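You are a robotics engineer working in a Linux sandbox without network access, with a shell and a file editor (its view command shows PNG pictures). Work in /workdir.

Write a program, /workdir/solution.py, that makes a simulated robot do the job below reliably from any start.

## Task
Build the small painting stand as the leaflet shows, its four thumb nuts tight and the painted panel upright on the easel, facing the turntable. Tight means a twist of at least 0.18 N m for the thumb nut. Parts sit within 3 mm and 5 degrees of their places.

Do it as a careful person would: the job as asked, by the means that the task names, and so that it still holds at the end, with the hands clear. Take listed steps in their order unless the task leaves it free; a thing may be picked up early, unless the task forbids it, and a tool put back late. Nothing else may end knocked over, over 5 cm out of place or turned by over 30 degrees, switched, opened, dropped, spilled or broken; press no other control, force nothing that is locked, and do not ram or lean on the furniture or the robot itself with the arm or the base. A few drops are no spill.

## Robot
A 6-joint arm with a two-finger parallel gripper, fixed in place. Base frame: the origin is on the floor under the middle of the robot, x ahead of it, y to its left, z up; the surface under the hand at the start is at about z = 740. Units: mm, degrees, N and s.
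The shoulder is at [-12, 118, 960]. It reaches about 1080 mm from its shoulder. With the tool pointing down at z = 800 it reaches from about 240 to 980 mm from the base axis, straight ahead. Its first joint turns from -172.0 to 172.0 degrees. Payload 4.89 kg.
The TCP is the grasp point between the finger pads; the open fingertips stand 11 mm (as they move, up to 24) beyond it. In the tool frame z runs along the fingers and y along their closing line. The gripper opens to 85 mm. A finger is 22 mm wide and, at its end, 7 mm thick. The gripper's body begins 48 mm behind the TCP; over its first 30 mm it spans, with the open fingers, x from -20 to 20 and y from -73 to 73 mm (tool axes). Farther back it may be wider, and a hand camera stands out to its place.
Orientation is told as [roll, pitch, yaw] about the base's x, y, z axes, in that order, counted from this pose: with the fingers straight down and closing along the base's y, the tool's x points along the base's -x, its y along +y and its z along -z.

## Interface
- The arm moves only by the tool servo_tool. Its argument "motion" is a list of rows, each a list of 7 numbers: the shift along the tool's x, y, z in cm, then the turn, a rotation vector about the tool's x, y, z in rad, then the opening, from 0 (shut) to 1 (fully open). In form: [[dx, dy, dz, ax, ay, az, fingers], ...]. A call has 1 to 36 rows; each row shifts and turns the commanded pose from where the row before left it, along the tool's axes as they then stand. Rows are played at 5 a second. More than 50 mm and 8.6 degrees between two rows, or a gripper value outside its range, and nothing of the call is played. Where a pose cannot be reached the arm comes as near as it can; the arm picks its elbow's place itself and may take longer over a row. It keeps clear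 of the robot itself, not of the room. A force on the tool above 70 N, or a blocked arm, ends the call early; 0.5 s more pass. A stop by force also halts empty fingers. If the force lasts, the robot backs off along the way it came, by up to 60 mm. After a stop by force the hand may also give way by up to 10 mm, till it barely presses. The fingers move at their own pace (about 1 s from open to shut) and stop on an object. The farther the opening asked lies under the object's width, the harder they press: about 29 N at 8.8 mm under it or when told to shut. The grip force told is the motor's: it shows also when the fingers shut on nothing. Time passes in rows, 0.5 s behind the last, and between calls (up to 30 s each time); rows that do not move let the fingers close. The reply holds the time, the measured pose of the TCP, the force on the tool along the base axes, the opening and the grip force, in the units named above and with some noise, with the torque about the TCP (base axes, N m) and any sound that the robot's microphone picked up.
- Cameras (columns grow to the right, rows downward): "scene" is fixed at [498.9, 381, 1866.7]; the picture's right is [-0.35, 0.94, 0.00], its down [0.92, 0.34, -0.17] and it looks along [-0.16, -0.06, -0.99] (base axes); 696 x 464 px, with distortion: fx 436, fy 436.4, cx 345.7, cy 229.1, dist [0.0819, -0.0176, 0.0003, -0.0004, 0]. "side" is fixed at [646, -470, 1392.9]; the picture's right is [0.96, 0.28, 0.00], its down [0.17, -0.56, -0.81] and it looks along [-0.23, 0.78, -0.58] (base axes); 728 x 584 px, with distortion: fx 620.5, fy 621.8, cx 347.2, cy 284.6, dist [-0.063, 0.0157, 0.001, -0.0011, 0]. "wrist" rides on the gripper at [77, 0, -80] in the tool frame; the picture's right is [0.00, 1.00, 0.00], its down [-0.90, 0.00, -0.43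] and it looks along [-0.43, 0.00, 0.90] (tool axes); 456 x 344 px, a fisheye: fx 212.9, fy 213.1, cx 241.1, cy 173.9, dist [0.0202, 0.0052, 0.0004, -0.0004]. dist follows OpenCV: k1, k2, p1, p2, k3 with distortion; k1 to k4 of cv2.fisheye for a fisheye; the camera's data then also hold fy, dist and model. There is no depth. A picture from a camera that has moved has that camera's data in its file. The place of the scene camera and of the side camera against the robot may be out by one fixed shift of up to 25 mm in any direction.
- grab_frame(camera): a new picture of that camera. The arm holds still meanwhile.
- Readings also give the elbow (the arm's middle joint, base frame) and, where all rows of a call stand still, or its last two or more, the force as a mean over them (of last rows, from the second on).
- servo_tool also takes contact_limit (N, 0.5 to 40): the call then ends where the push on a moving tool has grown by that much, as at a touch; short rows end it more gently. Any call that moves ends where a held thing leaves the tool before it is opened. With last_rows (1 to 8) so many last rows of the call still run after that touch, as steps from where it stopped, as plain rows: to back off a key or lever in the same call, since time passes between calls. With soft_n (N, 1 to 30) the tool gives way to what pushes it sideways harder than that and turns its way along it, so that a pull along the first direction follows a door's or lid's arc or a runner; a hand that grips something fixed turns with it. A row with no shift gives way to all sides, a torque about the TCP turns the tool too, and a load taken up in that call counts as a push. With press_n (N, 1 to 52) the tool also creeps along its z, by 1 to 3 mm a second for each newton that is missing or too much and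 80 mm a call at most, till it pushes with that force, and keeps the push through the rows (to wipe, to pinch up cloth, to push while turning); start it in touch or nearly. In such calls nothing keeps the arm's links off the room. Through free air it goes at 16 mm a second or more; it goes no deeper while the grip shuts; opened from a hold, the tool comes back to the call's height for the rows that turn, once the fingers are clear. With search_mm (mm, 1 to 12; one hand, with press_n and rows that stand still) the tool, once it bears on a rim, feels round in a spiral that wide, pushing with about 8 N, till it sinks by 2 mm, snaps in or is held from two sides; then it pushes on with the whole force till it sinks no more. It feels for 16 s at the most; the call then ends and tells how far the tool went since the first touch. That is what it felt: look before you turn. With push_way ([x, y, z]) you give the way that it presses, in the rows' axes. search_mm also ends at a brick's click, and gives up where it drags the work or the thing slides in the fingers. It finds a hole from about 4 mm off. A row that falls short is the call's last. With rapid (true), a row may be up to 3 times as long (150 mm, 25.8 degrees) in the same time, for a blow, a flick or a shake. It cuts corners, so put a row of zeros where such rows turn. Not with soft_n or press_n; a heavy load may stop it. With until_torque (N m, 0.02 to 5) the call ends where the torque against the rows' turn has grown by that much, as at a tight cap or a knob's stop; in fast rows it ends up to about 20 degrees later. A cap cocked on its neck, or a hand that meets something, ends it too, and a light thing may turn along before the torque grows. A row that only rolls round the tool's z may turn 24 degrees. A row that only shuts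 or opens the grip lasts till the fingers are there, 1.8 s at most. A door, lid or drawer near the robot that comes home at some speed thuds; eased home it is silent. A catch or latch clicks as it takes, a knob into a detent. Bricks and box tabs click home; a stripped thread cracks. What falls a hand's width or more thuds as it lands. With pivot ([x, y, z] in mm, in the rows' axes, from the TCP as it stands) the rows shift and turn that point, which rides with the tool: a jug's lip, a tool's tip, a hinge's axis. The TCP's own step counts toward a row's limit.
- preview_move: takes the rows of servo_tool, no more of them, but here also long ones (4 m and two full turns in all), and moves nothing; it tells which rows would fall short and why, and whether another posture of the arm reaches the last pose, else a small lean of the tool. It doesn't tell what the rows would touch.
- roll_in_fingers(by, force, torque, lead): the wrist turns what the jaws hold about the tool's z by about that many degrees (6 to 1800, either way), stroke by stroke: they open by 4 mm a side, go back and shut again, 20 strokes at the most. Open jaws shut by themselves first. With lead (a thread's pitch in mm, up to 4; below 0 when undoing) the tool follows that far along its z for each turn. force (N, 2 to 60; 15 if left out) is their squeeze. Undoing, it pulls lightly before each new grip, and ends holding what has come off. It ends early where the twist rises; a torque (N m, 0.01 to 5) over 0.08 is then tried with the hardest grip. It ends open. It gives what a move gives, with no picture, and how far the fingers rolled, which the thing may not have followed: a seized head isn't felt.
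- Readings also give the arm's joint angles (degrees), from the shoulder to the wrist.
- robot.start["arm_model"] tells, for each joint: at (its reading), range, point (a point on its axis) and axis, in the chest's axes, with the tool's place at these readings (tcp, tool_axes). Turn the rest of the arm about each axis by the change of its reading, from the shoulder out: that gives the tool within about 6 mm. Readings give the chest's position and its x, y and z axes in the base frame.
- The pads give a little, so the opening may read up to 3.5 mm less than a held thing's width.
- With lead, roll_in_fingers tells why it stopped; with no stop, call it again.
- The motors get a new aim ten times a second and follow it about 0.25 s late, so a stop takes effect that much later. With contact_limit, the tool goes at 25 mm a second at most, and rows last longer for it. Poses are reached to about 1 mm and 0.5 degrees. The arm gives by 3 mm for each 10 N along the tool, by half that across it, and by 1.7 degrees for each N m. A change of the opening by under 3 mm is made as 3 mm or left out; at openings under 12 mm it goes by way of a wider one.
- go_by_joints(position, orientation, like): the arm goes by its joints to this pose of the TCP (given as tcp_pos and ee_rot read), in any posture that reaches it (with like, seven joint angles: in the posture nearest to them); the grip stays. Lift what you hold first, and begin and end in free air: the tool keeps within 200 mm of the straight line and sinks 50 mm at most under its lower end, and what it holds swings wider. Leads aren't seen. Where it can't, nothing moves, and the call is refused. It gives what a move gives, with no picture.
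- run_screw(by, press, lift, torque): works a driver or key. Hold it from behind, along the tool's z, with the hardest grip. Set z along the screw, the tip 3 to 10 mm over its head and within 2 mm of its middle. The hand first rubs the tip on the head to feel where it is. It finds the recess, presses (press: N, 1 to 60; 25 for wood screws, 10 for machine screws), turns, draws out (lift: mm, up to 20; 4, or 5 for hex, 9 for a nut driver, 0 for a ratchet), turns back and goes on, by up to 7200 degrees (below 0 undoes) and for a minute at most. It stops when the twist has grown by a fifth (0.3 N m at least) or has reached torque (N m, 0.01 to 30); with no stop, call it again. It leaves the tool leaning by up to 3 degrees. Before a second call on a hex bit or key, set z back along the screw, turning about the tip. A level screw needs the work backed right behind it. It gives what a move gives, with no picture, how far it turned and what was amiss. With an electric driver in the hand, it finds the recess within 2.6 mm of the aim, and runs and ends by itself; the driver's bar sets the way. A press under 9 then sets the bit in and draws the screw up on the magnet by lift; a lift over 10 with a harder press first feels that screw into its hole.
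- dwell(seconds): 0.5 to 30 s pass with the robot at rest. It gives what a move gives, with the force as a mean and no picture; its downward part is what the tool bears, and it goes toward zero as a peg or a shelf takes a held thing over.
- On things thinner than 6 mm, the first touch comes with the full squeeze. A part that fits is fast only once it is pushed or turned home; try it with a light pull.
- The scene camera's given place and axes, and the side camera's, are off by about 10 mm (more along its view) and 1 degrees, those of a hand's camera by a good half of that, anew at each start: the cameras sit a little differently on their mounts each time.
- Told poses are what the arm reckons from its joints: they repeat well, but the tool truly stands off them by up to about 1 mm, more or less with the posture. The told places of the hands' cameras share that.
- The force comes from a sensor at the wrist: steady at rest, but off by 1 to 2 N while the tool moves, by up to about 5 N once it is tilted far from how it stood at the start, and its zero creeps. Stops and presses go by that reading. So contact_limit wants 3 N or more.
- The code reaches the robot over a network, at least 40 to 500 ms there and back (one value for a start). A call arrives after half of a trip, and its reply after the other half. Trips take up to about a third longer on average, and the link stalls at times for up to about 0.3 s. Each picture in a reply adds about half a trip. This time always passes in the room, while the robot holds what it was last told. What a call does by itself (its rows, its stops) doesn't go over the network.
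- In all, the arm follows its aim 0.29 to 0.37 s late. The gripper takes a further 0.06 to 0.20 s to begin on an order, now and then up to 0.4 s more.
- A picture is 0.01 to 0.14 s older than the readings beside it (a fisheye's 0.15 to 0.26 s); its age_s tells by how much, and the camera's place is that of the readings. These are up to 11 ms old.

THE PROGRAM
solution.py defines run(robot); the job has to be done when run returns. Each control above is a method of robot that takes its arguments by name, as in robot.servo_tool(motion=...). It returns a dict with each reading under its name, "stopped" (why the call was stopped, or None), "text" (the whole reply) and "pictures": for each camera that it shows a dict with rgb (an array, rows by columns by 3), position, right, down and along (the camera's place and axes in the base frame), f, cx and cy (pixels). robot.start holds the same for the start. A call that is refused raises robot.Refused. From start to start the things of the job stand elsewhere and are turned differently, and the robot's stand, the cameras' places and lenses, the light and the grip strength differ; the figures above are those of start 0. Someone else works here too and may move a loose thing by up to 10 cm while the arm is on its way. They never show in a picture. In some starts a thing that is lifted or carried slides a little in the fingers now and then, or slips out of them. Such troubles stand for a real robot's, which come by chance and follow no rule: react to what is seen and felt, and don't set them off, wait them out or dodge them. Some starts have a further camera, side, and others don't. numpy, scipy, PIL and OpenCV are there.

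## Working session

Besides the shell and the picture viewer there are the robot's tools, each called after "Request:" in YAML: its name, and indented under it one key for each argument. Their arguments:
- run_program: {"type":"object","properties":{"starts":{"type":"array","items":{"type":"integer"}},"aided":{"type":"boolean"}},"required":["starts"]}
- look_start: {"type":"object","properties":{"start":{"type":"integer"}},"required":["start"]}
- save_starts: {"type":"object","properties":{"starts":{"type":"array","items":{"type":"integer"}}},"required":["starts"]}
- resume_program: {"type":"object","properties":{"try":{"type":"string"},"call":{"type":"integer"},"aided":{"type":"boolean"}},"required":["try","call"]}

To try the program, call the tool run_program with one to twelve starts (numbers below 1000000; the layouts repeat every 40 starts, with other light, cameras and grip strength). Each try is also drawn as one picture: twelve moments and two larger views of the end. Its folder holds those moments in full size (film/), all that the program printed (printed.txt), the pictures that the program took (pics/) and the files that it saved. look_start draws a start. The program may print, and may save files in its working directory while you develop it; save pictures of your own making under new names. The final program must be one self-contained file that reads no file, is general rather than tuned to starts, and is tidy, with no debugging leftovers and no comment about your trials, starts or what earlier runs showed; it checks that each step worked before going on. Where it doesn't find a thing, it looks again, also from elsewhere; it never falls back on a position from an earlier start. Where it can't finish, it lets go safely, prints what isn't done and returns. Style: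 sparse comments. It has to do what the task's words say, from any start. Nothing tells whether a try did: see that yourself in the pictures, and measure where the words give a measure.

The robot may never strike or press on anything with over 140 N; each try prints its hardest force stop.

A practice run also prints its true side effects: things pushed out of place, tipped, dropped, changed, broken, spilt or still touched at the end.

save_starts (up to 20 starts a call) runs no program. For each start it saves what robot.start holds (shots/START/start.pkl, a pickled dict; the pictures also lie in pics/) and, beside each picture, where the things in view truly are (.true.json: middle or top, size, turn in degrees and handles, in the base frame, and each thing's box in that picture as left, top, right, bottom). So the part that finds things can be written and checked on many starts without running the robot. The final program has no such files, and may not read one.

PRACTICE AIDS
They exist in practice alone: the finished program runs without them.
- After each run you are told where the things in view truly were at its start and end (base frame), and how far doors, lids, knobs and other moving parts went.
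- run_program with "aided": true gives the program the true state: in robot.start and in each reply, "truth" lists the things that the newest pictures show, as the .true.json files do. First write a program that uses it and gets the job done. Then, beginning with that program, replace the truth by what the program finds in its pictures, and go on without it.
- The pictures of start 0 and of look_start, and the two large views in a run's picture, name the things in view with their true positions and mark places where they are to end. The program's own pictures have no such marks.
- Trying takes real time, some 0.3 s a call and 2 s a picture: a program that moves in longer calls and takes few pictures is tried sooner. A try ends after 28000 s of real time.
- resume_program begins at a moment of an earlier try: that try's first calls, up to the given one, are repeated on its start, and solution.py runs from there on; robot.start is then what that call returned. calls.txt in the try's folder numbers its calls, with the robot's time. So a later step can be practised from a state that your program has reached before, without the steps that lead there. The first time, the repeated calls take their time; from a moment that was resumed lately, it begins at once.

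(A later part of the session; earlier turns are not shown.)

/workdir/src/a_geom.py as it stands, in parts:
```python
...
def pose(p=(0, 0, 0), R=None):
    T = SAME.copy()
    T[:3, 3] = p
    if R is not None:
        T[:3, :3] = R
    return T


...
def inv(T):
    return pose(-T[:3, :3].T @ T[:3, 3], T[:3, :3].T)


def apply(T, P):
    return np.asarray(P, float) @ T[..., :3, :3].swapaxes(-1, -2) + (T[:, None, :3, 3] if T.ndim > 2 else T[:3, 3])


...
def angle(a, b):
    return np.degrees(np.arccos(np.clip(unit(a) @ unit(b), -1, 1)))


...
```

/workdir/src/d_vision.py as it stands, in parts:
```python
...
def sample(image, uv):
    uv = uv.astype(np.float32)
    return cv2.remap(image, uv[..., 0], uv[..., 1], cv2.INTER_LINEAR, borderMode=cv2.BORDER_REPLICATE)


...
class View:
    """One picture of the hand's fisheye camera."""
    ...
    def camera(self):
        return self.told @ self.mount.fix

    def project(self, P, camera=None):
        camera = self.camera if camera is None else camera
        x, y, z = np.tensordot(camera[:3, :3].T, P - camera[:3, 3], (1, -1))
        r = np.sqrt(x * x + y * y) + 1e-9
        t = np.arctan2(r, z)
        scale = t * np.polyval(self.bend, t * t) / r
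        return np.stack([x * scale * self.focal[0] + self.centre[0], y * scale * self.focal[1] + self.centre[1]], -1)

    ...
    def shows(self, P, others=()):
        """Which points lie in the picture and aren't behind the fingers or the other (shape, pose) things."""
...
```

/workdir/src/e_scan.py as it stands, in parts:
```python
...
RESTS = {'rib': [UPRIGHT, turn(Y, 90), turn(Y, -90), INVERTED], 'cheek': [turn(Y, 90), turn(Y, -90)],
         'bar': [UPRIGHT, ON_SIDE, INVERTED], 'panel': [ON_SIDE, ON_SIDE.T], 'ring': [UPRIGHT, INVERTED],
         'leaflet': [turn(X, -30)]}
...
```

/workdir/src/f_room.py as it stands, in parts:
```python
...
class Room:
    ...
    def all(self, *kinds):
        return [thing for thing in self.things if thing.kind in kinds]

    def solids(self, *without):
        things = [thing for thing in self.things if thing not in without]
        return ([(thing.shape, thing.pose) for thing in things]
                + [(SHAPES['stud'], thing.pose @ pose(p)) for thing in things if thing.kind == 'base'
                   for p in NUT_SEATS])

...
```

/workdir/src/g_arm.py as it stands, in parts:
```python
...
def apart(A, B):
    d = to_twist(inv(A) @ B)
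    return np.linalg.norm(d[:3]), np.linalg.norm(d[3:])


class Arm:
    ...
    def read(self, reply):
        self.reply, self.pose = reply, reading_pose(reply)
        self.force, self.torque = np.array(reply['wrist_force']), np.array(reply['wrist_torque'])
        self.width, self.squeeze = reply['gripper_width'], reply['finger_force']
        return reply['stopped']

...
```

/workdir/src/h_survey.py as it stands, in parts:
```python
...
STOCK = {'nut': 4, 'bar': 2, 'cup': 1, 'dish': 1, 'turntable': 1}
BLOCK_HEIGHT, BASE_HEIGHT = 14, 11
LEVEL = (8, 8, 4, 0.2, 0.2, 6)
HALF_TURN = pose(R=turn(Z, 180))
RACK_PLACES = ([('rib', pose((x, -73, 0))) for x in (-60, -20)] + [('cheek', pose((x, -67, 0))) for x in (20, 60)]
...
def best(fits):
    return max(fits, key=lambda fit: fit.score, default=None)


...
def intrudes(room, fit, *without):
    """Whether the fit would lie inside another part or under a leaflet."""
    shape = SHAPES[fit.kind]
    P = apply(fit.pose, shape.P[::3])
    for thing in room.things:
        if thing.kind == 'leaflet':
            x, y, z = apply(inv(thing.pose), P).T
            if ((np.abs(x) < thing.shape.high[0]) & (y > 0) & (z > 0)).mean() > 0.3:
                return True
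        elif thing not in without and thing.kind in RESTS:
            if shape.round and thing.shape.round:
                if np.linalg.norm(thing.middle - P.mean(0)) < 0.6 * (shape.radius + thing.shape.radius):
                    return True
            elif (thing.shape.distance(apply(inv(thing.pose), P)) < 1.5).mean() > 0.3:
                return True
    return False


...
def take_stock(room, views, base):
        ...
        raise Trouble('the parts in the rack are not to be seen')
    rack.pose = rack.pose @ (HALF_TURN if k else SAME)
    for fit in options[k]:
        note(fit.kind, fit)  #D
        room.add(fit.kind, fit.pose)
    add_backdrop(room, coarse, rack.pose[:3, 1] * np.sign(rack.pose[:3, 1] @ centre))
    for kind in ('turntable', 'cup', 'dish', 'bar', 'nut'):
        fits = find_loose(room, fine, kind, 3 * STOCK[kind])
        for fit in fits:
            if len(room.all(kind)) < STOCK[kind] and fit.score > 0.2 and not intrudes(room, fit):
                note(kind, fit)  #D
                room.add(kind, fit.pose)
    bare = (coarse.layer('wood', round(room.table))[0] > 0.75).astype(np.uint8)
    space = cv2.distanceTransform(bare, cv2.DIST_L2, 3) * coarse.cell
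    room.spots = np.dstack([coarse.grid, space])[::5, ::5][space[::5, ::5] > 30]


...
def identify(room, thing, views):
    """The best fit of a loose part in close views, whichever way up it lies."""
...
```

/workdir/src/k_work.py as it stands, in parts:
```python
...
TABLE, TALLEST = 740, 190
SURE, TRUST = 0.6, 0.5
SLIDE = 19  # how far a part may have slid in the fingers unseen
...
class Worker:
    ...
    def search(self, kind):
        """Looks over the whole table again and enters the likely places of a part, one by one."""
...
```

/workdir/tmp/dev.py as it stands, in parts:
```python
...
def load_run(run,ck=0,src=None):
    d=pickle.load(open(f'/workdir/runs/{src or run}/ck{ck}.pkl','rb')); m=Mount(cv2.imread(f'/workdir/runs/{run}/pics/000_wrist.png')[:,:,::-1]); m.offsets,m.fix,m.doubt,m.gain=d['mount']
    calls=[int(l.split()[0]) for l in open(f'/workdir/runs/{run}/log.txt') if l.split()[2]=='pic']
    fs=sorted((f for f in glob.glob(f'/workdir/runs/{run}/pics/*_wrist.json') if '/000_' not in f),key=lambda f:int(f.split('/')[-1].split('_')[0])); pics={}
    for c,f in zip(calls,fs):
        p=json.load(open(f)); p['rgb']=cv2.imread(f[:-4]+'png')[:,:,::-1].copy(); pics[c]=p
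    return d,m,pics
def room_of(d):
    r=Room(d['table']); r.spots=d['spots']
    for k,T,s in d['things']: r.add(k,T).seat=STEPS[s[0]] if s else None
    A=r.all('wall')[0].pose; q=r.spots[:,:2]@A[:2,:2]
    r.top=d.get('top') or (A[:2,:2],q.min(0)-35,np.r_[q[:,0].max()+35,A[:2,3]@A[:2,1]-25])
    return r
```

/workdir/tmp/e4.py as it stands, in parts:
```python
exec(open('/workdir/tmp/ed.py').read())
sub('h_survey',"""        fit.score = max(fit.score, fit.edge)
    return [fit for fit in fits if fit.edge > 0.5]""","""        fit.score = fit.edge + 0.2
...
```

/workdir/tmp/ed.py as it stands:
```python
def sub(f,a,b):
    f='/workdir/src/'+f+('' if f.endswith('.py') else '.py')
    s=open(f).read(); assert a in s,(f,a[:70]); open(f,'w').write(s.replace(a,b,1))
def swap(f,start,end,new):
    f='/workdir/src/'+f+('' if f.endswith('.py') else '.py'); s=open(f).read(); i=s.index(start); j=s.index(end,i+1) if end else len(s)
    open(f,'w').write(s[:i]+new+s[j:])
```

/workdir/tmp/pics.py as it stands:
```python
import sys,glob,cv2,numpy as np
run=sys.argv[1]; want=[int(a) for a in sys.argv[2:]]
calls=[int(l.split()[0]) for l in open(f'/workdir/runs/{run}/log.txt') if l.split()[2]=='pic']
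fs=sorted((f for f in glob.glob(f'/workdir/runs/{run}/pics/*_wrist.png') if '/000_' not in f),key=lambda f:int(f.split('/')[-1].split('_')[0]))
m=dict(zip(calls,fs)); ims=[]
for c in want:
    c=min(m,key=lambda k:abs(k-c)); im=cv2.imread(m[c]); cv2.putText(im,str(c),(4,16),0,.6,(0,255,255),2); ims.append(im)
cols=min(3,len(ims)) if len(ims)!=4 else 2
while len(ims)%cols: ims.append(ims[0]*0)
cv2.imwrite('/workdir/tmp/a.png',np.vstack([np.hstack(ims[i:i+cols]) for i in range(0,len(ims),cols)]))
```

View /workdir/tmp/a.png

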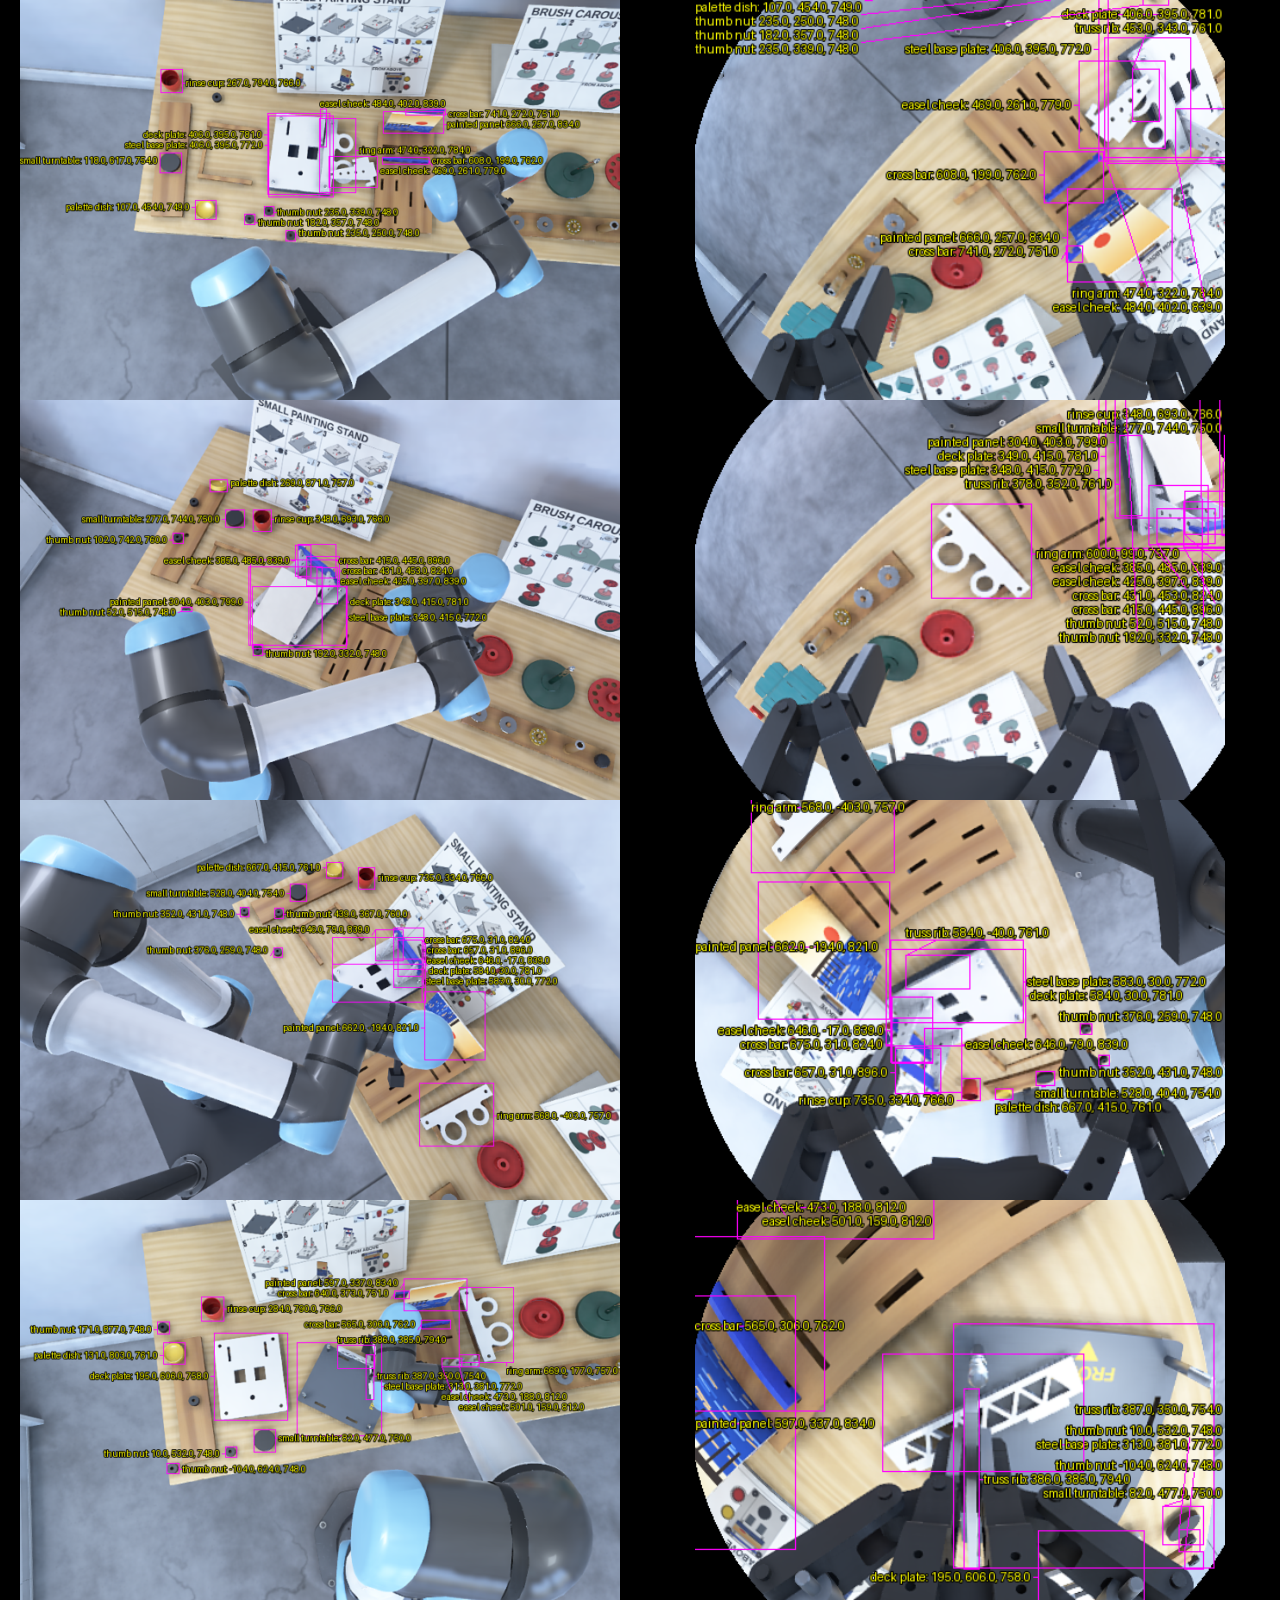

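```bash
cd /workdir && cp -r src tmp/src_bak8 && cat src/a_geom.py src/c_hand.py
```

```text
"""Builds the small painting stand: finds each part with the hand camera, fits it and checks it."""
import collections
import contextlib
import functools
import itertools

import cv2
import numpy as np
from scipy.spatial.transform import Rotation

cv2.setNumThreads(1)
X, Y, Z = np.eye(3)
SAME = np.eye(4)


# ---------------------------------------------------------------- geometry

def unit(v):
    return v / (np.linalg.norm(v, axis=-1, keepdims=True) + 1e-12)


def turn(axis, degrees):
    return cv2.Rodrigues(np.asarray(axis, float) * np.radians(degrees))[0]


def pose(p=(0, 0, 0), R=None):
    T = SAME.copy()
    T[:3, 3] = p
    if R is not None:
        T[:3, :3] = R
    return T


def level(x, y, z, yaw=0.0):
    return pose((x, y, z), turn(Z, yaw))


def inv(T):
    return pose(-T[:3, :3].T @ T[:3, 3], T[:3, :3].T)


def apply(T, P):
    return np.asarray(P, float) @ T[..., :3, :3].swapaxes(-1, -2) + (T[:, None, :3, 3] if T.ndim > 2 else T[:3, 3])


def shifted(T, d):
    return pose(T[:3, 3] + d, T[:3, :3])


def from_twist(v):
    return pose(v[:3], turn(v[3:6], 1))


def to_twist(T):
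    return np.r_[T[:3, 3], Rotation.from_matrix(T[:3, :3]).as_rotvec(degrees=True)]


def rigid(T):
    """The pose without the rounding errors that would grow from update to update."""
    return from_twist(to_twist(T))


def between(A, B, s):
    return A @ from_twist(to_twist(inv(A) @ B) * s)


def angle(a, b):
    return np.degrees(np.arccos(np.clip(unit(a) @ unit(b), -1, 1)))


def wrap(degrees):
    return (degrees + 180) % 360 - 180


def heading(v):
    return np.degrees(np.arctan2(v[1], v[0]))


def aligning(a, b):
    """The smallest rotation that takes direction a to direction b."""
    axis = np.cross(a, b)
    if np.linalg.norm(axis) < 1e-6:
        axis = np.cross(a, X if abs(a[0]) < 0.9 else Y)
    return turn(unit(axis), angle(a, b))


def levelled(T):
    return pose(T[:3, 3], aligning(T[:3, 2], Z) @ T[:3, :3])


def rectangle(x, y, hx, hy):
    return [(x - hx, y - hy), (x + hx, y - hy), (x + hx, y + hy), (x - hx, y + hy)]


def arc(x, y, r, start=0, end=360):
    count = int(abs(end - start) / 360 * max(16, 2 * r)) + 1
    a = np.radians(np.linspace(start, end, count, endpoint=abs(end - start) < 360))
    return list(zip(x + r * np.cos(a), y + r * np.sin(a)))


def rounded(hx, hy, r):
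    return (arc(hx - r, hy - r, r, 0, 90) + arc(r - hx, hy - r, r, 90, 180)
            + arc(r - hx, r - hy, r, 180, 270) + arc(hx - r, r - hy, r, 270, 360))


def ray_span(origins, rays, low, high):
    """Where rays enter and leave a box, as fractions of their length."""
    safe = np.where(np.abs(rays) < 1e-9, 1e-9, rays)
    a, b = (low - origins) / safe, (high - origins) / safe
    enter, leave = np.moveaxis(np.minimum(a, b), -1, 0), np.moveaxis(np.maximum(a, b), -1, 0)
    return functools.reduce(np.maximum, enter, 0), functools.reduce(np.minimum, leave, 1)


# ---------------------------------------------------------------- solids

class Section:
    """Signed distance to a flat outline with holes."""

    def __init__(self, loops):
        outline = np.array(loops[0], float)
        self.cell = max(0.25, np.ptp(outline, axis=0).max() / 600)
        self.low, self.high = outline.min(0) - 12, outline.max(0) + 12
        mask = np.zeros(((self.high - self.low) / self.cell).astype(int)[::-1] + 2, np.uint8)
        cv2.fillPoly(mask, [np.round((np.array(l) - self.low) / self.cell).astype(np.int32) for l in loops], 1)
        self.grid = self.cell * (cv2.distanceTransform(1 - mask, cv2.DIST_L2, 5)
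                                 - cv2.distanceTransform(mask, cv2.DIST_L2, 5) + mask)

    def distance(self, q):
        near = np.clip(q, self.low, self.high)
        i = np.round((near - self.low) / self.cell).astype(int)
        return self.grid[i[..., 1], i[..., 0]] + np.linalg.norm(q - near, axis=-1)


class Solid:
    """Edges carry a point, a tangent and the normals of the two faces that meet there."""
    round = False
    face_edges = False

    def finish(self, P, T, A, B):
        self.P, self.T, self.A, self.B = (np.vstack(v) for v in (P, T, A, B))
        self.low, self.high = self.P.min(0) - 0.2, self.P.max(0) + 0.2
        self.middle = (self.low + self.high) / 2
        self.radius = np.linalg.norm(self.P - self.middle, axis=1).max()

    def edges(self, eye, outline=False):
        """Edge points facing the eye, their tangents and the way out of the solid."""
        a, b = (((eye - self.P) * N).sum(1) > 0 for N in (self.A, self.B))
        keep = a & self.main if self.face_edges and not outline else a != b
        return self.P[keep], self.T[keep], np.where(a[:, None], self.B, self.A)[keep]

    def far_edge(self, P):
        """The edge across the side face from a flat plate's top edge; the two are easily mistaken."""
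        return P - 2 * (P @ self.axes[2] - self.mid)[:, None] * self.axes[2] if self.face_edges else P

    def hides(self, P, eye):
        rays = eye - P
        start, end = ray_span(P, rays, self.low, self.high)
        hit = end > start
        if not hit.any():
            return hit
        s = start[hit, None] + (end - start)[hit, None] * np.arange(0.02, 1, 0.04)
        hit[hit] = (self.distance(P[hit, None] + s[..., None] * rays[hit, None]) < -0.4).any(1)
        return hit


class Plate(Solid):
    """An outline with holes, drawn out from w0 to w1; axes names where its u, v and w point."""

    def __init__(self, loops, w0, w1, axes=(X, Y, Z), face_edges=False, step=2.5):
        self.section, self.axes = Section(loops), np.array(axes)
        self.mid, self.half, self.face_edges = (w0 + w1) / 2, (w1 - w0) / 2, face_edges
        P, T, A, B, main = [], [], [], [], []

        def add(points, t, a, b, on_face):
            for store, v in zip((P, T, A, B), (points, t, a, b)):
                store.append(np.broadcast_to(v, points.shape) @ self.axes)
            main.extend([on_face] * len(points))

        for k, loop in enumerate(loops):
            loop = np.array(loop, float)
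            if (cv2.contourArea(loop.astype(np.float32), True) > 0) != (k == 0):
                loop = loop[::-1]
            loop = np.c_[loop, np.zeros(len(loop))]
            sides = np.roll(loop, -1, 0) - loop
            normals = np.cross(unit(sides), Z)
            for i, (p, side) in enumerate(zip(loop, sides)):
                count = max(1, round(np.linalg.norm(side) / step))
                line = p + side * (np.arange(count)[:, None] + 0.5) / count
                add(line + w1 * Z, unit(side), Z, normals[i], True)
                add(line + w0 * Z, unit(side), -Z, normals[i], True)
                if np.cross(normals[i - 1], normals[i])[2] > 0.5:
                    across = np.linspace(w0, w1, max(7, int((w1 - w0) / step)))[1:-1, None]
                    add(p + across * Z, Z, normals[i - 1], normals[i], False)
        self.main = np.array(main)
        self.finish(P, T, A, B)

    def distance(self, P):
        q = P @ self.axes.T
        a, b = self.section.distance(q[..., :2]), np.abs(q[..., 2] - self.mid) - self.half
        return np.minimum(np.maximum(a, b), 0) + np.hypot(np.maximum(a, 0), np.maximum(b, 0))


class Turned(Solid):
    """A profile of (radius, height) points, counter-clockwise, turned about z."""
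    round = True

    def __init__(self, profile):
        self.section = Section([[(r or -9, z) for r, z in profile]])
        self.profile = np.array(profile, float)
        sides = unit(np.roll(self.profile, -1, 0) - self.profile)
        self.normals = np.c_[sides[:, 1], -sides[:, 0]]
        P, T, A, B = [], [], [], []
        for (r, z), n, m in zip(self.profile, np.roll(self.normals, 1, 0), self.normals):
            if r > 0 and n[0] * m[1] - n[1] * m[0] > 0.1:
                out = np.array([(x, y, 0) for x, y in arc(0, 0, 3 * r)]) / (3 * r)
                out = out[::1 if r < 14 else 2]
                P.append(r * out + z * Z)
                T.append(np.cross(Z, out))
                A.append(n[0] * out + n[1] * Z)
                B.append(m[0] * out + m[1] * Z)
        self.finish(P, T, A, B)

    def edges(self, eye, outline=False):
        found = [super().edges(eye)]
        reach, way = np.hypot(*eye[:2]) + 1e-9, np.arctan2(eye[1], eye[0])
        for p, q, n in zip(self.profile, np.roll(self.profile, -1, 0), self.normals):
            cos = (p[0] * n[0] - (eye[2] - p[1]) * n[1]) / (reach * n[0]) if n[0] > 0.3 else 1
            if abs(cos) < 1:
                count = max(1, int(np.linalg.norm(q - p) / 2))
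                line = p + (q - p) * (np.arange(count)[:, None] + 0.5) / count
                for a in way + np.arccos(cos) * np.array([1, -1]):
                    frame = np.array([(np.cos(a), np.sin(a), 0), Z])
                    found.append([line @ frame] + [np.tile(v @ frame, (count, 1)) for v in (unit(q - p), n)])
        return [np.vstack(v) for v in zip(*found)]

    def distance(self, P):
        return self.section.distance(np.stack([np.hypot(P[..., 0], P[..., 1]), P[..., 2]], -1))


def block(hx, hy, z0, z1, x=0, y=0):
    return Plate([rectangle(x, y, hx, hy)], z0, z1, face_edges=True, step=5)


# ---------------------------------------------------------------- the robot's own body

DOWN = np.diag([-1.0, 1.0, -1.0])
CAMERA = pose((77, 0, -80), turn(Z, 90) @ turn(X, -25.5))
FULL_OPEN, WRIST = 85.0, 58.0
MAST = (24, 31, 42, 75, 90, 105, 130), (-45, -18, -15, -13, -7, -2, 6)  # how far the upper arm may lean back


def tip_reach(opening):
    return np.interp(opening, (0, 10, 25, 40, 54, 70, 85), (24.1, 24.3, 23.9, 22.6, 20.4, 16.4, 10.9))


def finger_boxes(opening):
    """The fingers and the palm as (low, high) boxes in the tool frame."""
    w, tip, spread = opening / 2, tip_reach(opening), opening / FULL_OPEN
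    joint, knuckle = w + 23 + 8 * spread, 62 + 7 * spread
    side = [(8.5, w, w + 7.5, tip - 3, tip), (11, w, w + 7.5, tip - 8, tip - 3),
            (11, w, w + 13.5, tip - 40, tip - 8), (17, w, joint, tip - 54, tip - 38)]
    for s in (0.25, 0.5, 0.75, 1):
        outer, z = joint + s * (knuckle - joint), tip - 46 - s * (42 + 14 * spread)
        side.append((19, max(0, w * (1 - s) - 8), outer, z - 10, z + 9))
    boxes = [((-x, y0, z0), (x, y1, z1)) for x, y0, y1, z0, z1 in side]
    boxes += [((-x, -y1, z0), (x, -y0, z1)) for x, y0, y1, z0, z1 in side]
    return np.array(boxes + [((-20, -50, -95), (20, 50, -48))], float)


def box_skin(low, high, step=6):
    axes = [np.linspace(a, b, int((b - a) / step) + 2) for a, b in zip(low, high)]
    P = np.stack(np.meshgrid(*axes), -1).reshape(-1, 3)
    return P[(np.isclose(P, low) | np.isclose(P, high)).any(1)]


HAND_BODY = np.vstack([box_skin((62, -21, -122), (104, 21, -73)), box_skin((35, -9, -135), (75, 9, -106)),
                       box_skin((-60, -25, -135), (-33, 25, -79)),
                       [(x, y, z) for x, y in arc(0, 0, 39) for z in range(-85, -200, -10)]])
HAND_SKINS = {}


def hand_skin(opening):
    key = round(opening)
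    if key not in HAND_SKINS:
        HAND_SKINS[key] = np.vstack([box_skin(*box) for box in finger_boxes(key)] + [HAND_BODY])
    return HAND_SKINS[key]


def tool_pose(tcp, yaw, lean=0.0):
    """The hand pointing down, its camera behind it as seen along yaw; lean swings the fingers forward."""
    return pose(tcp, turn(Z, yaw) @ turn(Y, -lean) @ DOWN)


class Linkage:
    """Joint angles and wrist places for a tool pose, in the posture that the arm starts in."""

    def __init__(self, start):
        model = start['arm_model']
        p = np.array(model['point'], float)
        side = np.array(model['axis'][1], float)
        self.foot = p[0] + start['chest position']
        self.upper, self.fore = (np.linalg.norm(d - (d @ side) * side) for d in (p[3] - p[1], p[4] - p[3]))
        self.offset, self.wrist_offset = (p[5] - p[0]) @ side, (p[5] - p[4]) @ side
        self.wrist = abs((p[6] - p[5]) @ model['axis'][5])
        self.hand = (np.array(model['tcp']) - p[5]) @ model['axis'][6]
        self.limits = np.array(model['range'], float)[[0, 1, 3, 4, 5, 6]]

    def solve(self, T, margin=4):
        """Returns (joint angles, points along the wrist and forearm), or None where out of reach."""
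        along = T[:3, 2]
        w3 = T[:3, 3] - self.hand * along - self.foot
        radius = np.hypot(*w3[:2])
        if radius < self.offset + 60:
            return None
        q1 = heading(w3) - np.degrees(np.arcsin(self.offset / radius))
        out, side = turn(Z, q1).T[:2]
        q5 = angle(side, along)
        axis = unit(np.cross(along, side))
        w2 = w3 - self.wrist * axis
        r, h = w2 @ out, w2[2]
        cos = (r * r + h * h - self.upper ** 2 - self.fore ** 2) / (2 * self.upper * self.fore)
        if not -1 < cos < np.cos(np.radians(14)) or not 22 < q5 < 158:
            return None
        q3 = np.arccos(cos)
        q2 = np.arctan2(r, h) - np.arctan2(self.fore * np.sin(q3), self.upper + self.fore * np.cos(q3))
        q4 = q2 + q3 + np.arctan2(axis[2], axis @ out)
        q6 = np.arctan2(np.cross(axis, -T[:3, 0]) @ along, axis @ -T[:3, 0])
        q = np.r_[q1, np.degrees([q2, q3, q4]), q5, np.degrees(q6)]
        if (q < self.limits[:, 0] + margin).any() or (q > self.limits[:, 1] - margin).any():
            return None
        if q[2] > 156 or q[1] < np.interp(q1, *MAST):
            return None
        w1 = w2 - self.wrist_offset * side
        elbow = self.upper * (np.sin(q2) * out + np.cos(q2) * Z)
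        links = [w3, w3 - 30 * along, w2, w2 - 30 * axis, (w1 + w2) / 2, w1, w1 - 30 * side]
        return q, self.foot + np.array(links + [w1 + (elbow - w1) * s for s in (0.2, 0.4, 0.6)])
```

```bash
cd /workdir && python3 - <<'E'
exec(open('tmp/ed.py').read())
sub('h_survey','''        for fit in fits:
            if max(apart(fit.pose, guess)) < 12:
                fit.score = max(fit.score, fit.edge - 0.1 + 0.15 * fit.colour)
''','''        near = [fit for fit in fits if max(apart(fit.pose, guess)) < 12 and fit.count > 100]
        for fit in near:
            fit.score = max(fit.score, fit.edge - 0.07 + 0.15 * fit.colour)
        if any(fit.score > SURE for fit in near):
            return best(near)
''')
sub('h_survey',"        elif thing not in without and thing.kind in RESTS:","        elif thing not in without and (thing.kind in RESTS or (fit.kind, thing.kind) == ('panel', 'deck')):")
sub('h_survey',"BLOCK_HEIGHT, BASE_HEIGHT = 14, 11\n","BLOCK_HEIGHT, BASE_HEIGHT = 14, 11\nSURE = 0.6\n")
sub('k_work',"SURE, TRUST = 0.6, 0.5","TRUST = 0.5")
E
cat > tmp/i2.py <<'E'
exec(open('/workdir/tmp/dev.py').read())
import re
def note(*a): pass
def p6pose(s):
    v=[float(x) for x in s.split()]; return pose(v[:3],Rotation.from_euler('xyz',v[3:],degrees=True).as_matrix())
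for run in sys.argv[1:]:
    run=run.split('/')[-1]; L=open(f'/workdir/runs/{run}/log.txt').read()
    for s in re.finditer(r'STEP (\d+) (cheek|panel) ',L):
        m_=re.search(r'^ *(\d+) +\d+ inspect (\w+) <\[([^\]]*)\].*? (e\S+ c\S+ s\S+)',L[s.end():],re.M)
        if not m_ or m_[2]!=s[2]: continue
        d,m,pics=load_run(run,int(s[1])); room=room_of(d); T=p6pose(m_[3]); call=int(m_[1])
        loose=[t for t in room.all(s[2]) if not t.seat]
        if not loose: continue
        th=min(loose,key=lambda t:np.linalg.norm(t.pose[:3,3]-T[:3,3]))
        if th.pose[2,2]<0.9: continue
        views=[View(pics[c],m,85) for c in sorted(c for c in pics if c<=call)[-2:]]
        f=identify(room,th,views); print(run,s[2],call,'was',m_[4],'now e%.2f c%.2f s%.2f'%(f.edge,f.colour,f.score),'top moved %.1f'%np.linalg.norm(apply(f.pose,(0,0,120))-apply(T,(0,0,120))),'lean %.1f'%angle(f.pose[:3,2],Z),flush=True)
E
(python3 tmp/i2.py runs/028_* > tmp/i2a.txt 2>&1 &) ; python3 tmp/i2.py runs/030_* > tmp/i2b.txt 2>&1; sleep 45; cat tmp/i2a.txt tmp/i2b.txt; python3 tmp/pics.py 030_start114 54 56 58 60
```

```text
028_start101 cheek 462 was e0.86 c0.66 s0.86 now e0.86 c0.66 s0.89 top moved 0.0 lean 0.1
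028_start101 cheek 486 was e0.87 c0.66 s0.87 now e0.87 c0.66 s0.90 top moved 0.1 lean 0.1
028_start53 cheek 484 was e0.79 c0.55 s0.77 now e0.79 c0.55 s0.80 top moved 0.1 lean 0.1
028_start53 cheek 507 was e0.78 c0.79 s0.80 now e0.78 c0.79 s0.83 top moved 0.1 lean 0.1
028_start53 panel 647 was e0.79 c0.37 s0.75 now e0.79 c0.37 s0.78 top moved 0.2 lean 3.8
028_start55 cheek 542 was e0.69 c0.54 s0.68 now e0.69 c0.54 s0.70 top moved 0.1 lean 0.2
028_start55 cheek 565 was e0.87 c0.76 s0.88 now e0.87 c0.76 s0.91 top moved 0.0 lean 0.2
028_start55 panel 703 was e0.86 c0.41 s0.83 now e0.86 c0.41 s0.86 top moved 0.1 lean 3.2
028_start56 cheek 490 was e0.79 c0.53 s0.77 now e0.79 c0.53 s0.80 top moved 0.1 lean 0.1
028_start56 cheek 515 was e0.71 c0.66 s0.71 now e0.71 c0.67 s0.74 top moved 0.0 lean 0.2
028_start56 panel 661 was e0.82 c0.50 s0.80 now e0.82 c0.50 s0.83 top moved 0.3 lean 4.2
028_start57 cheek 485 was e0.68 c0.53 s0.66 now e0.67 c0.53 s0.68 top moved 0.2 lean 0.4
028_start57 cheek 508 was e0.81 c0.76 s0.83 now e0.81 c0.76 s0.86 top moved 0.1 lean 0.2
028_start60 cheek 514 was e0.71 c0.47 s0.68 now e0.71 c0.47 s0.71 top moved 0.1 lean 0.3
028_start60 cheek 537 was e0.83 c0.75 s0.85 now e0.84 c0.75 s0.88 top moved 0.2 lean 0.2
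028_start60 panel 683 was e0.83 c0.50 s0.81 now e0.83 c0.50 s0.84 top moved 0.1 lean 3.4
028_start64 cheek 486 was e0.77 c0.56 s0.75 now e0.77 c0.56 s0.78 top moved 0.1 lean 0.4
028_start64 cheek 509 was e0.79 c0.79 s0.80 now e0.79 c0.79 s0.83 top moved 0.3 lean 0.0
028_start64 panel 647 was e0.83 c0.35 s0.78 now e0.83 c0.35 s0.81 top moved 0.1 lean 3.9
028_start65 cheek 507 was e0.81 c0.51 s0.79 now e0.81 c0.51 s0.82 top moved 0.2 lean 0.3
028_start65 cheek 530 was e0.87 c0.79 s0.89 now e0.87 c0.79 s0.92 top moved 0.1 lean 0.1
028_start65 panel 668 was e0.92 c0.42 s0.88 now e0.92 c0.42 s0.91 top moved 0.1 lean 3.9
028_start66 cheek 489 was e0.82 c0.63 s0.82 now e0.82 c0.63 s0.85 top moved 0.2 lean 0.1
028_start66 cheek 512 was e0.90 c0.76 s0.91 now e0.90 c0.76 s0.94 top moved 0.1 lean 0.1
028_start66 panel 673 was e0.91 c0.47 s0.88 now e0.91 c0.47 s0.91 top moved 0.1 lean 3.8
028_start68 cheek 492 was e0.81 c0.66 s0.81 now e0.81 c0.65 s0.84 top moved 0.5 lean 0.1
028_start68 cheek 515 was e0.87 c0.78 s0.88 now e0.86 c0.78 s0.91 top moved 0.1 lean 0.1
028_start68 panel 652 was e0.86 c0.40 s0.82 now e0.86 c0.40 s0.85 top moved 0.1 lean 3.4
028_start69 cheek 458 was e0.76 c0.54 s0.74 now e0.76 c0.54 s0.77 top moved 0.1 lean 0.3
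030_start117 cheek 159 was e0.88 c0.72 s0.89 now e0.88 c0.72 s0.92 top moved 0.1 lean 0.1
030_start118 cheek 185 was e0.81 c0.57 s0.80 now e0.81 c0.57 s0.83 top moved 0.1 lean 0.1
030_start119 cheek 108 was e0.85 c0.72 s0.86 now e0.85 c0.73 s0.89 top moved 0.2 lean 0.1
030_start119 cheek 157 was e0.78 c0.73 s0.79 now e0.78 c0.73 s0.82 top moved 0.1 lean 0.2
030_start120 cheek 107 was e0.79 c0.62 s0.78 now e0.79 c0.62 s0.81 top moved 0.1 lean 0.2
030_start120 cheek 140 was e0.72 c0.75 s0.73 now e0.72 c0.75 s0.76 top moved 0.1 lean 0.1
030_start120 panel 238 was e0.77 c0.48 s0.74 now e0.77 c0.48 s0.77 top moved 0.1 lean 3.5
030_start123 cheek 108 was e0.85 c0.69 s0.85 now e0.84 c0.71 s0.88 top moved 0.2 lean 0.1
030_start123 cheek 131 was e0.85 c0.74 s0.86 now e0.85 c0.73 s0.88 top moved 0.3 lean 0.1
030_start123 panel 270 was e0.93 c0.43 s0.90 now e0.93 c0.43 s0.93 top moved 0.0 lean 5.4
030_start127 cheek 110 was e0.89 c0.62 s0.88 now e0.89 c0.62 s0.92 top moved 0.1 lean 0.0
030_start127 cheek 133 was e0.84 c0.77 s0.85 now e0.83 c0.77 s0.88 top moved 0.1 lean 0.1
030_start127 panel 206 was e0.82 c0.29 s0.76 now e0.82 c0.29 s0.79 top moved 0.1 lean 3.3
030_start128 cheek 109 was e0.83 c0.60 s0.82 now e0.84 c0.60 s0.86 top moved 0.1 lean 0.1
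030_start128 cheek 132 was e0.82 c0.59 s0.80 now e0.82 c0.59 s0.83 top moved 0.1 lean 0.1
030_start128 panel 245 was e0.91 c0.83 s0.85 now e0.72 c0.24 s0.68 top moved 241.6 lean 4.0
030_start141 cheek 110 was e0.79 c0.62 s0.79 now e0.79 c0.62 s0.82 top moved 0.0 lean 0.1
030_start141 cheek 133 was e0.83 c0.63 s0.83 now e0.83 c0.63 s0.86 top moved 0.1 lean 0.1
030_start141 panel 311 was e0.89 c0.47 s0.86 now e0.89 c0.47 s0.89 top moved 0.1 lean 5.4
```

View /workdir/tmp/a.png

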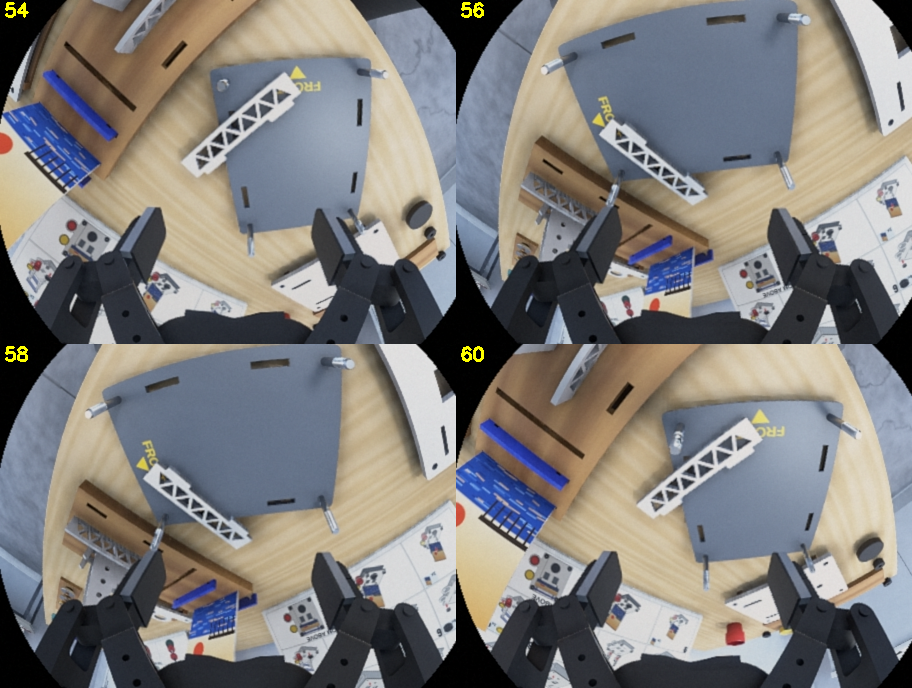

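```bash
cd /workdir && cat > tmp/i3.py <<'E'
exec(open('/workdir/tmp/dev.py').read())
def note(*a): pass
for run in sorted(glob.glob('/workdir/runs/028_*'))+sorted(glob.glob('/workdir/runs/030_*')):
    run=run.split('/')[-1]
    d,m,pics=load_run(run,0); room=room_of(d); out=[]
    cs=sorted(c for c in pics if c>d['call']-8)[:6]
    B=[];Rr=[]
    for c in cs:
        v=View(pics[c],m,85); img=cv2.GaussianBlur(v.rgb.astype(np.float32),(0,0),.6)*m.gain+4
        P=apply(room.all('base')[0].pose,[(x,y,0) for x in range(-50,51,10) for y in range(-60,91,10)]); P=P[v.shows(P,room.solids(*room.all('base')))]
        if len(P): B.append(sample(img,v.project(P[None]))[0])
        if c<d['call']+7:
          for t in room.all('rib'):
            P=apply(t.pose,[(0,y,26) for y in range(-60,61,5)]); P=P[v.shows(P,room.solids(t))]
            if len(P) and np.linalg.norm(v.camera[:3,3]-t.middle)<300: Rr.append(sample(img,v.project(P[None]))[0])
            s=np.sign(apply(inv(t.pose),v.camera[:3,3])[0]); P=apply(t.pose,[(3*s,y,24) for y in range(-60,61,5)]); P=P[v.shows(P,room.solids(t))]
            if len(P) and np.linalg.norm(v.camera[:3,3]-t.middle)<300: out.append(sample(img,v.project(P[None]))[0])
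    def st(A):
        A=np.vstack(A); return 'cool %s g %s'%(np.percentile(A[:,2]/A[:,0],(10,50,90)).round(2),np.percentile(A[:,1],(10,50,90)).round())
    print(run[4:],'base',st(B),'| top',st(Rr),'| side',st(out))
E
python3 tmp/i3.py
```

```text
start101 base cool [1.21 1.26 1.3 ] g [125. 137. 155.] | top cool [1.03 1.05 1.09] g [180. 207. 215.] | side cool [0.95 1.   1.06] g [135. 173. 188.]
start53 base cool [1.2  1.24 1.26] g [140. 149. 169.] | top cool [0.99 1.02 1.08] g [188. 223. 235.] | side cool [0.92 1.01 1.06] g [148. 172. 212.]
start55 base cool [1.22 1.26 1.3 ] g [108. 131. 141.] | top cool [1.02 1.05 1.08] g [158. 196. 212.] | side cool [0.86 1.03 1.06] g [138. 160. 185.]
start56 base cool [1.21 1.24 1.27] g [122. 139. 146.] | top cool [0.98 1.02 1.06] g [180. 209. 217.] | side cool [0.88 1.   1.05] g [140. 173. 193.]
start57 base cool [1.21 1.23 1.27] g [121. 141. 152.] | top cool [1.   1.03 1.08] g [179. 206. 223.] | side cool [0.97 1.01 1.06] g [153. 188. 203.]
start60 base cool [1.22 1.26 1.28] g [119. 136. 148.] | top cool [0.99 1.02 1.07] g [167. 200. 222.] | side cool [0.95 1.02 1.05] g [150. 183. 196.]
start64 base cool [1.23 1.25 1.3 ] g [122. 138. 156.] | top cool [1.01 1.05 1.08] g [163. 204. 231.] | side cool [0.94 1.   1.06] g [128. 175. 189.]
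start65 base cool [1.23 1.25 1.28] g [126. 142. 156.] | top cool [1.   1.04 1.08] g [173. 199. 231.] | side cool [0.91 1.02 1.05] g [141. 172. 192.]
start66 base cool [1.22 1.25 1.29] g [116. 132. 151.] | top cool [1.01 1.04 1.07] g [180. 204. 218.] | side cool [0.84 1.   1.05] g [130. 164. 183.]
start68 base cool [1.2  1.25 1.27] g [137. 145. 164.] | top cool [1.03 1.05 1.09] g [171. 207. 225.] | side cool [0.98 1.04 1.07] g [138. 168. 193.]
start69 base cool [1.2  1.24 1.26] g [135. 146. 163.] | top cool [1.   1.05 1.09] g [190. 219. 239.] | side cool [0.93 1.02 1.06] g [145. 183. 197.]
start70 base cool [1.22 1.25 1.28] g [124. 137. 156.] | top cool [1.04 1.06 1.08] g [174. 204. 220.] | side cool [0.95 1.01 1.07] g [132. 162. 185.]
start113 base cool [1.24 1.26 1.28] g [129. 150. 165.] | top cool [0.97 1.03 1.09] g [193. 229. 235.] | side cool [0.97 1.02 1.05] g [150. 205. 220.]
start114 base cool [1.21 1.25 1.28] g [115. 134. 144.] | top cool [0.98 1.02 1.08] g [148. 191. 222.] | side cool [0.93 1.03 1.07] g [144. 174. 192.]
start115 base cool [1.19 1.24 1.26] g [138. 151. 176.] | top cool [0.95 1.   1.08] g [189. 222. 232.] | side cool [0.81 0.99 1.06] g [141. 180. 215.]
start116 base cool [1.19 1.23 1.27] g [133. 147. 176.] | top cool [1.03 1.04 1.08] g [181. 210. 223.] | side cool [0.92 1.04 1.07] g [137. 160. 184.]
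start117 base cool [1.22 1.25 1.27] g [123. 141. 151.] | top cool [1.   1.02 1.06] g [169. 202. 221.] | side cool [0.87 1.   1.04] g [140. 173. 190.]
start118 base cool [1.19 1.24 1.26] g [131. 143. 161.] | top cool [1.01 1.04 1.08] g [158. 191. 221.] | side cool [0.95 1.02 1.06] g [139. 175. 186.]
start119 base cool [1.19 1.23 1.25] g [136. 157. 190.] | top cool [0.98 1.   1.04] g [230. 250. 279.] | side cool [0.93 1.02 1.05] g [179. 201. 230.]
start120 base cool [1.21 1.24 1.28] g [146. 164. 178.] | top cool [0.95 0.98 1.07] g [213. 230. 235.] | side cool [0.96 0.99 1.08] g [172. 201. 234.]
start123 base cool [1.22 1.25 1.29] g [122. 138. 146.] | top cool [1.   1.03 1.08] g [171. 208. 229.] | side cool [0.9  1.02 1.06] g [140. 178. 199.]
start127 base cool [1.2  1.23 1.26] g [133. 145. 168.] | top cool [1.   1.03 1.04] g [179. 198. 212.] | side cool [0.91 1.02 1.04] g [143. 168. 191.]
start128 base cool [1.22 1.24 1.27] g [117. 135. 157.] | top cool [1.   1.02 1.08] g [160. 200. 225.] | side cool [0.97 1.03 1.07] g [141. 175. 196.]
start141 base cool [1.2  1.25 1.29] g [124. 138. 156.] | top cool [1.02 1.03 1.07] g [170. 203. 214.] | side cool [0.92 1.   1.05] g [145. 178. 191.]
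```

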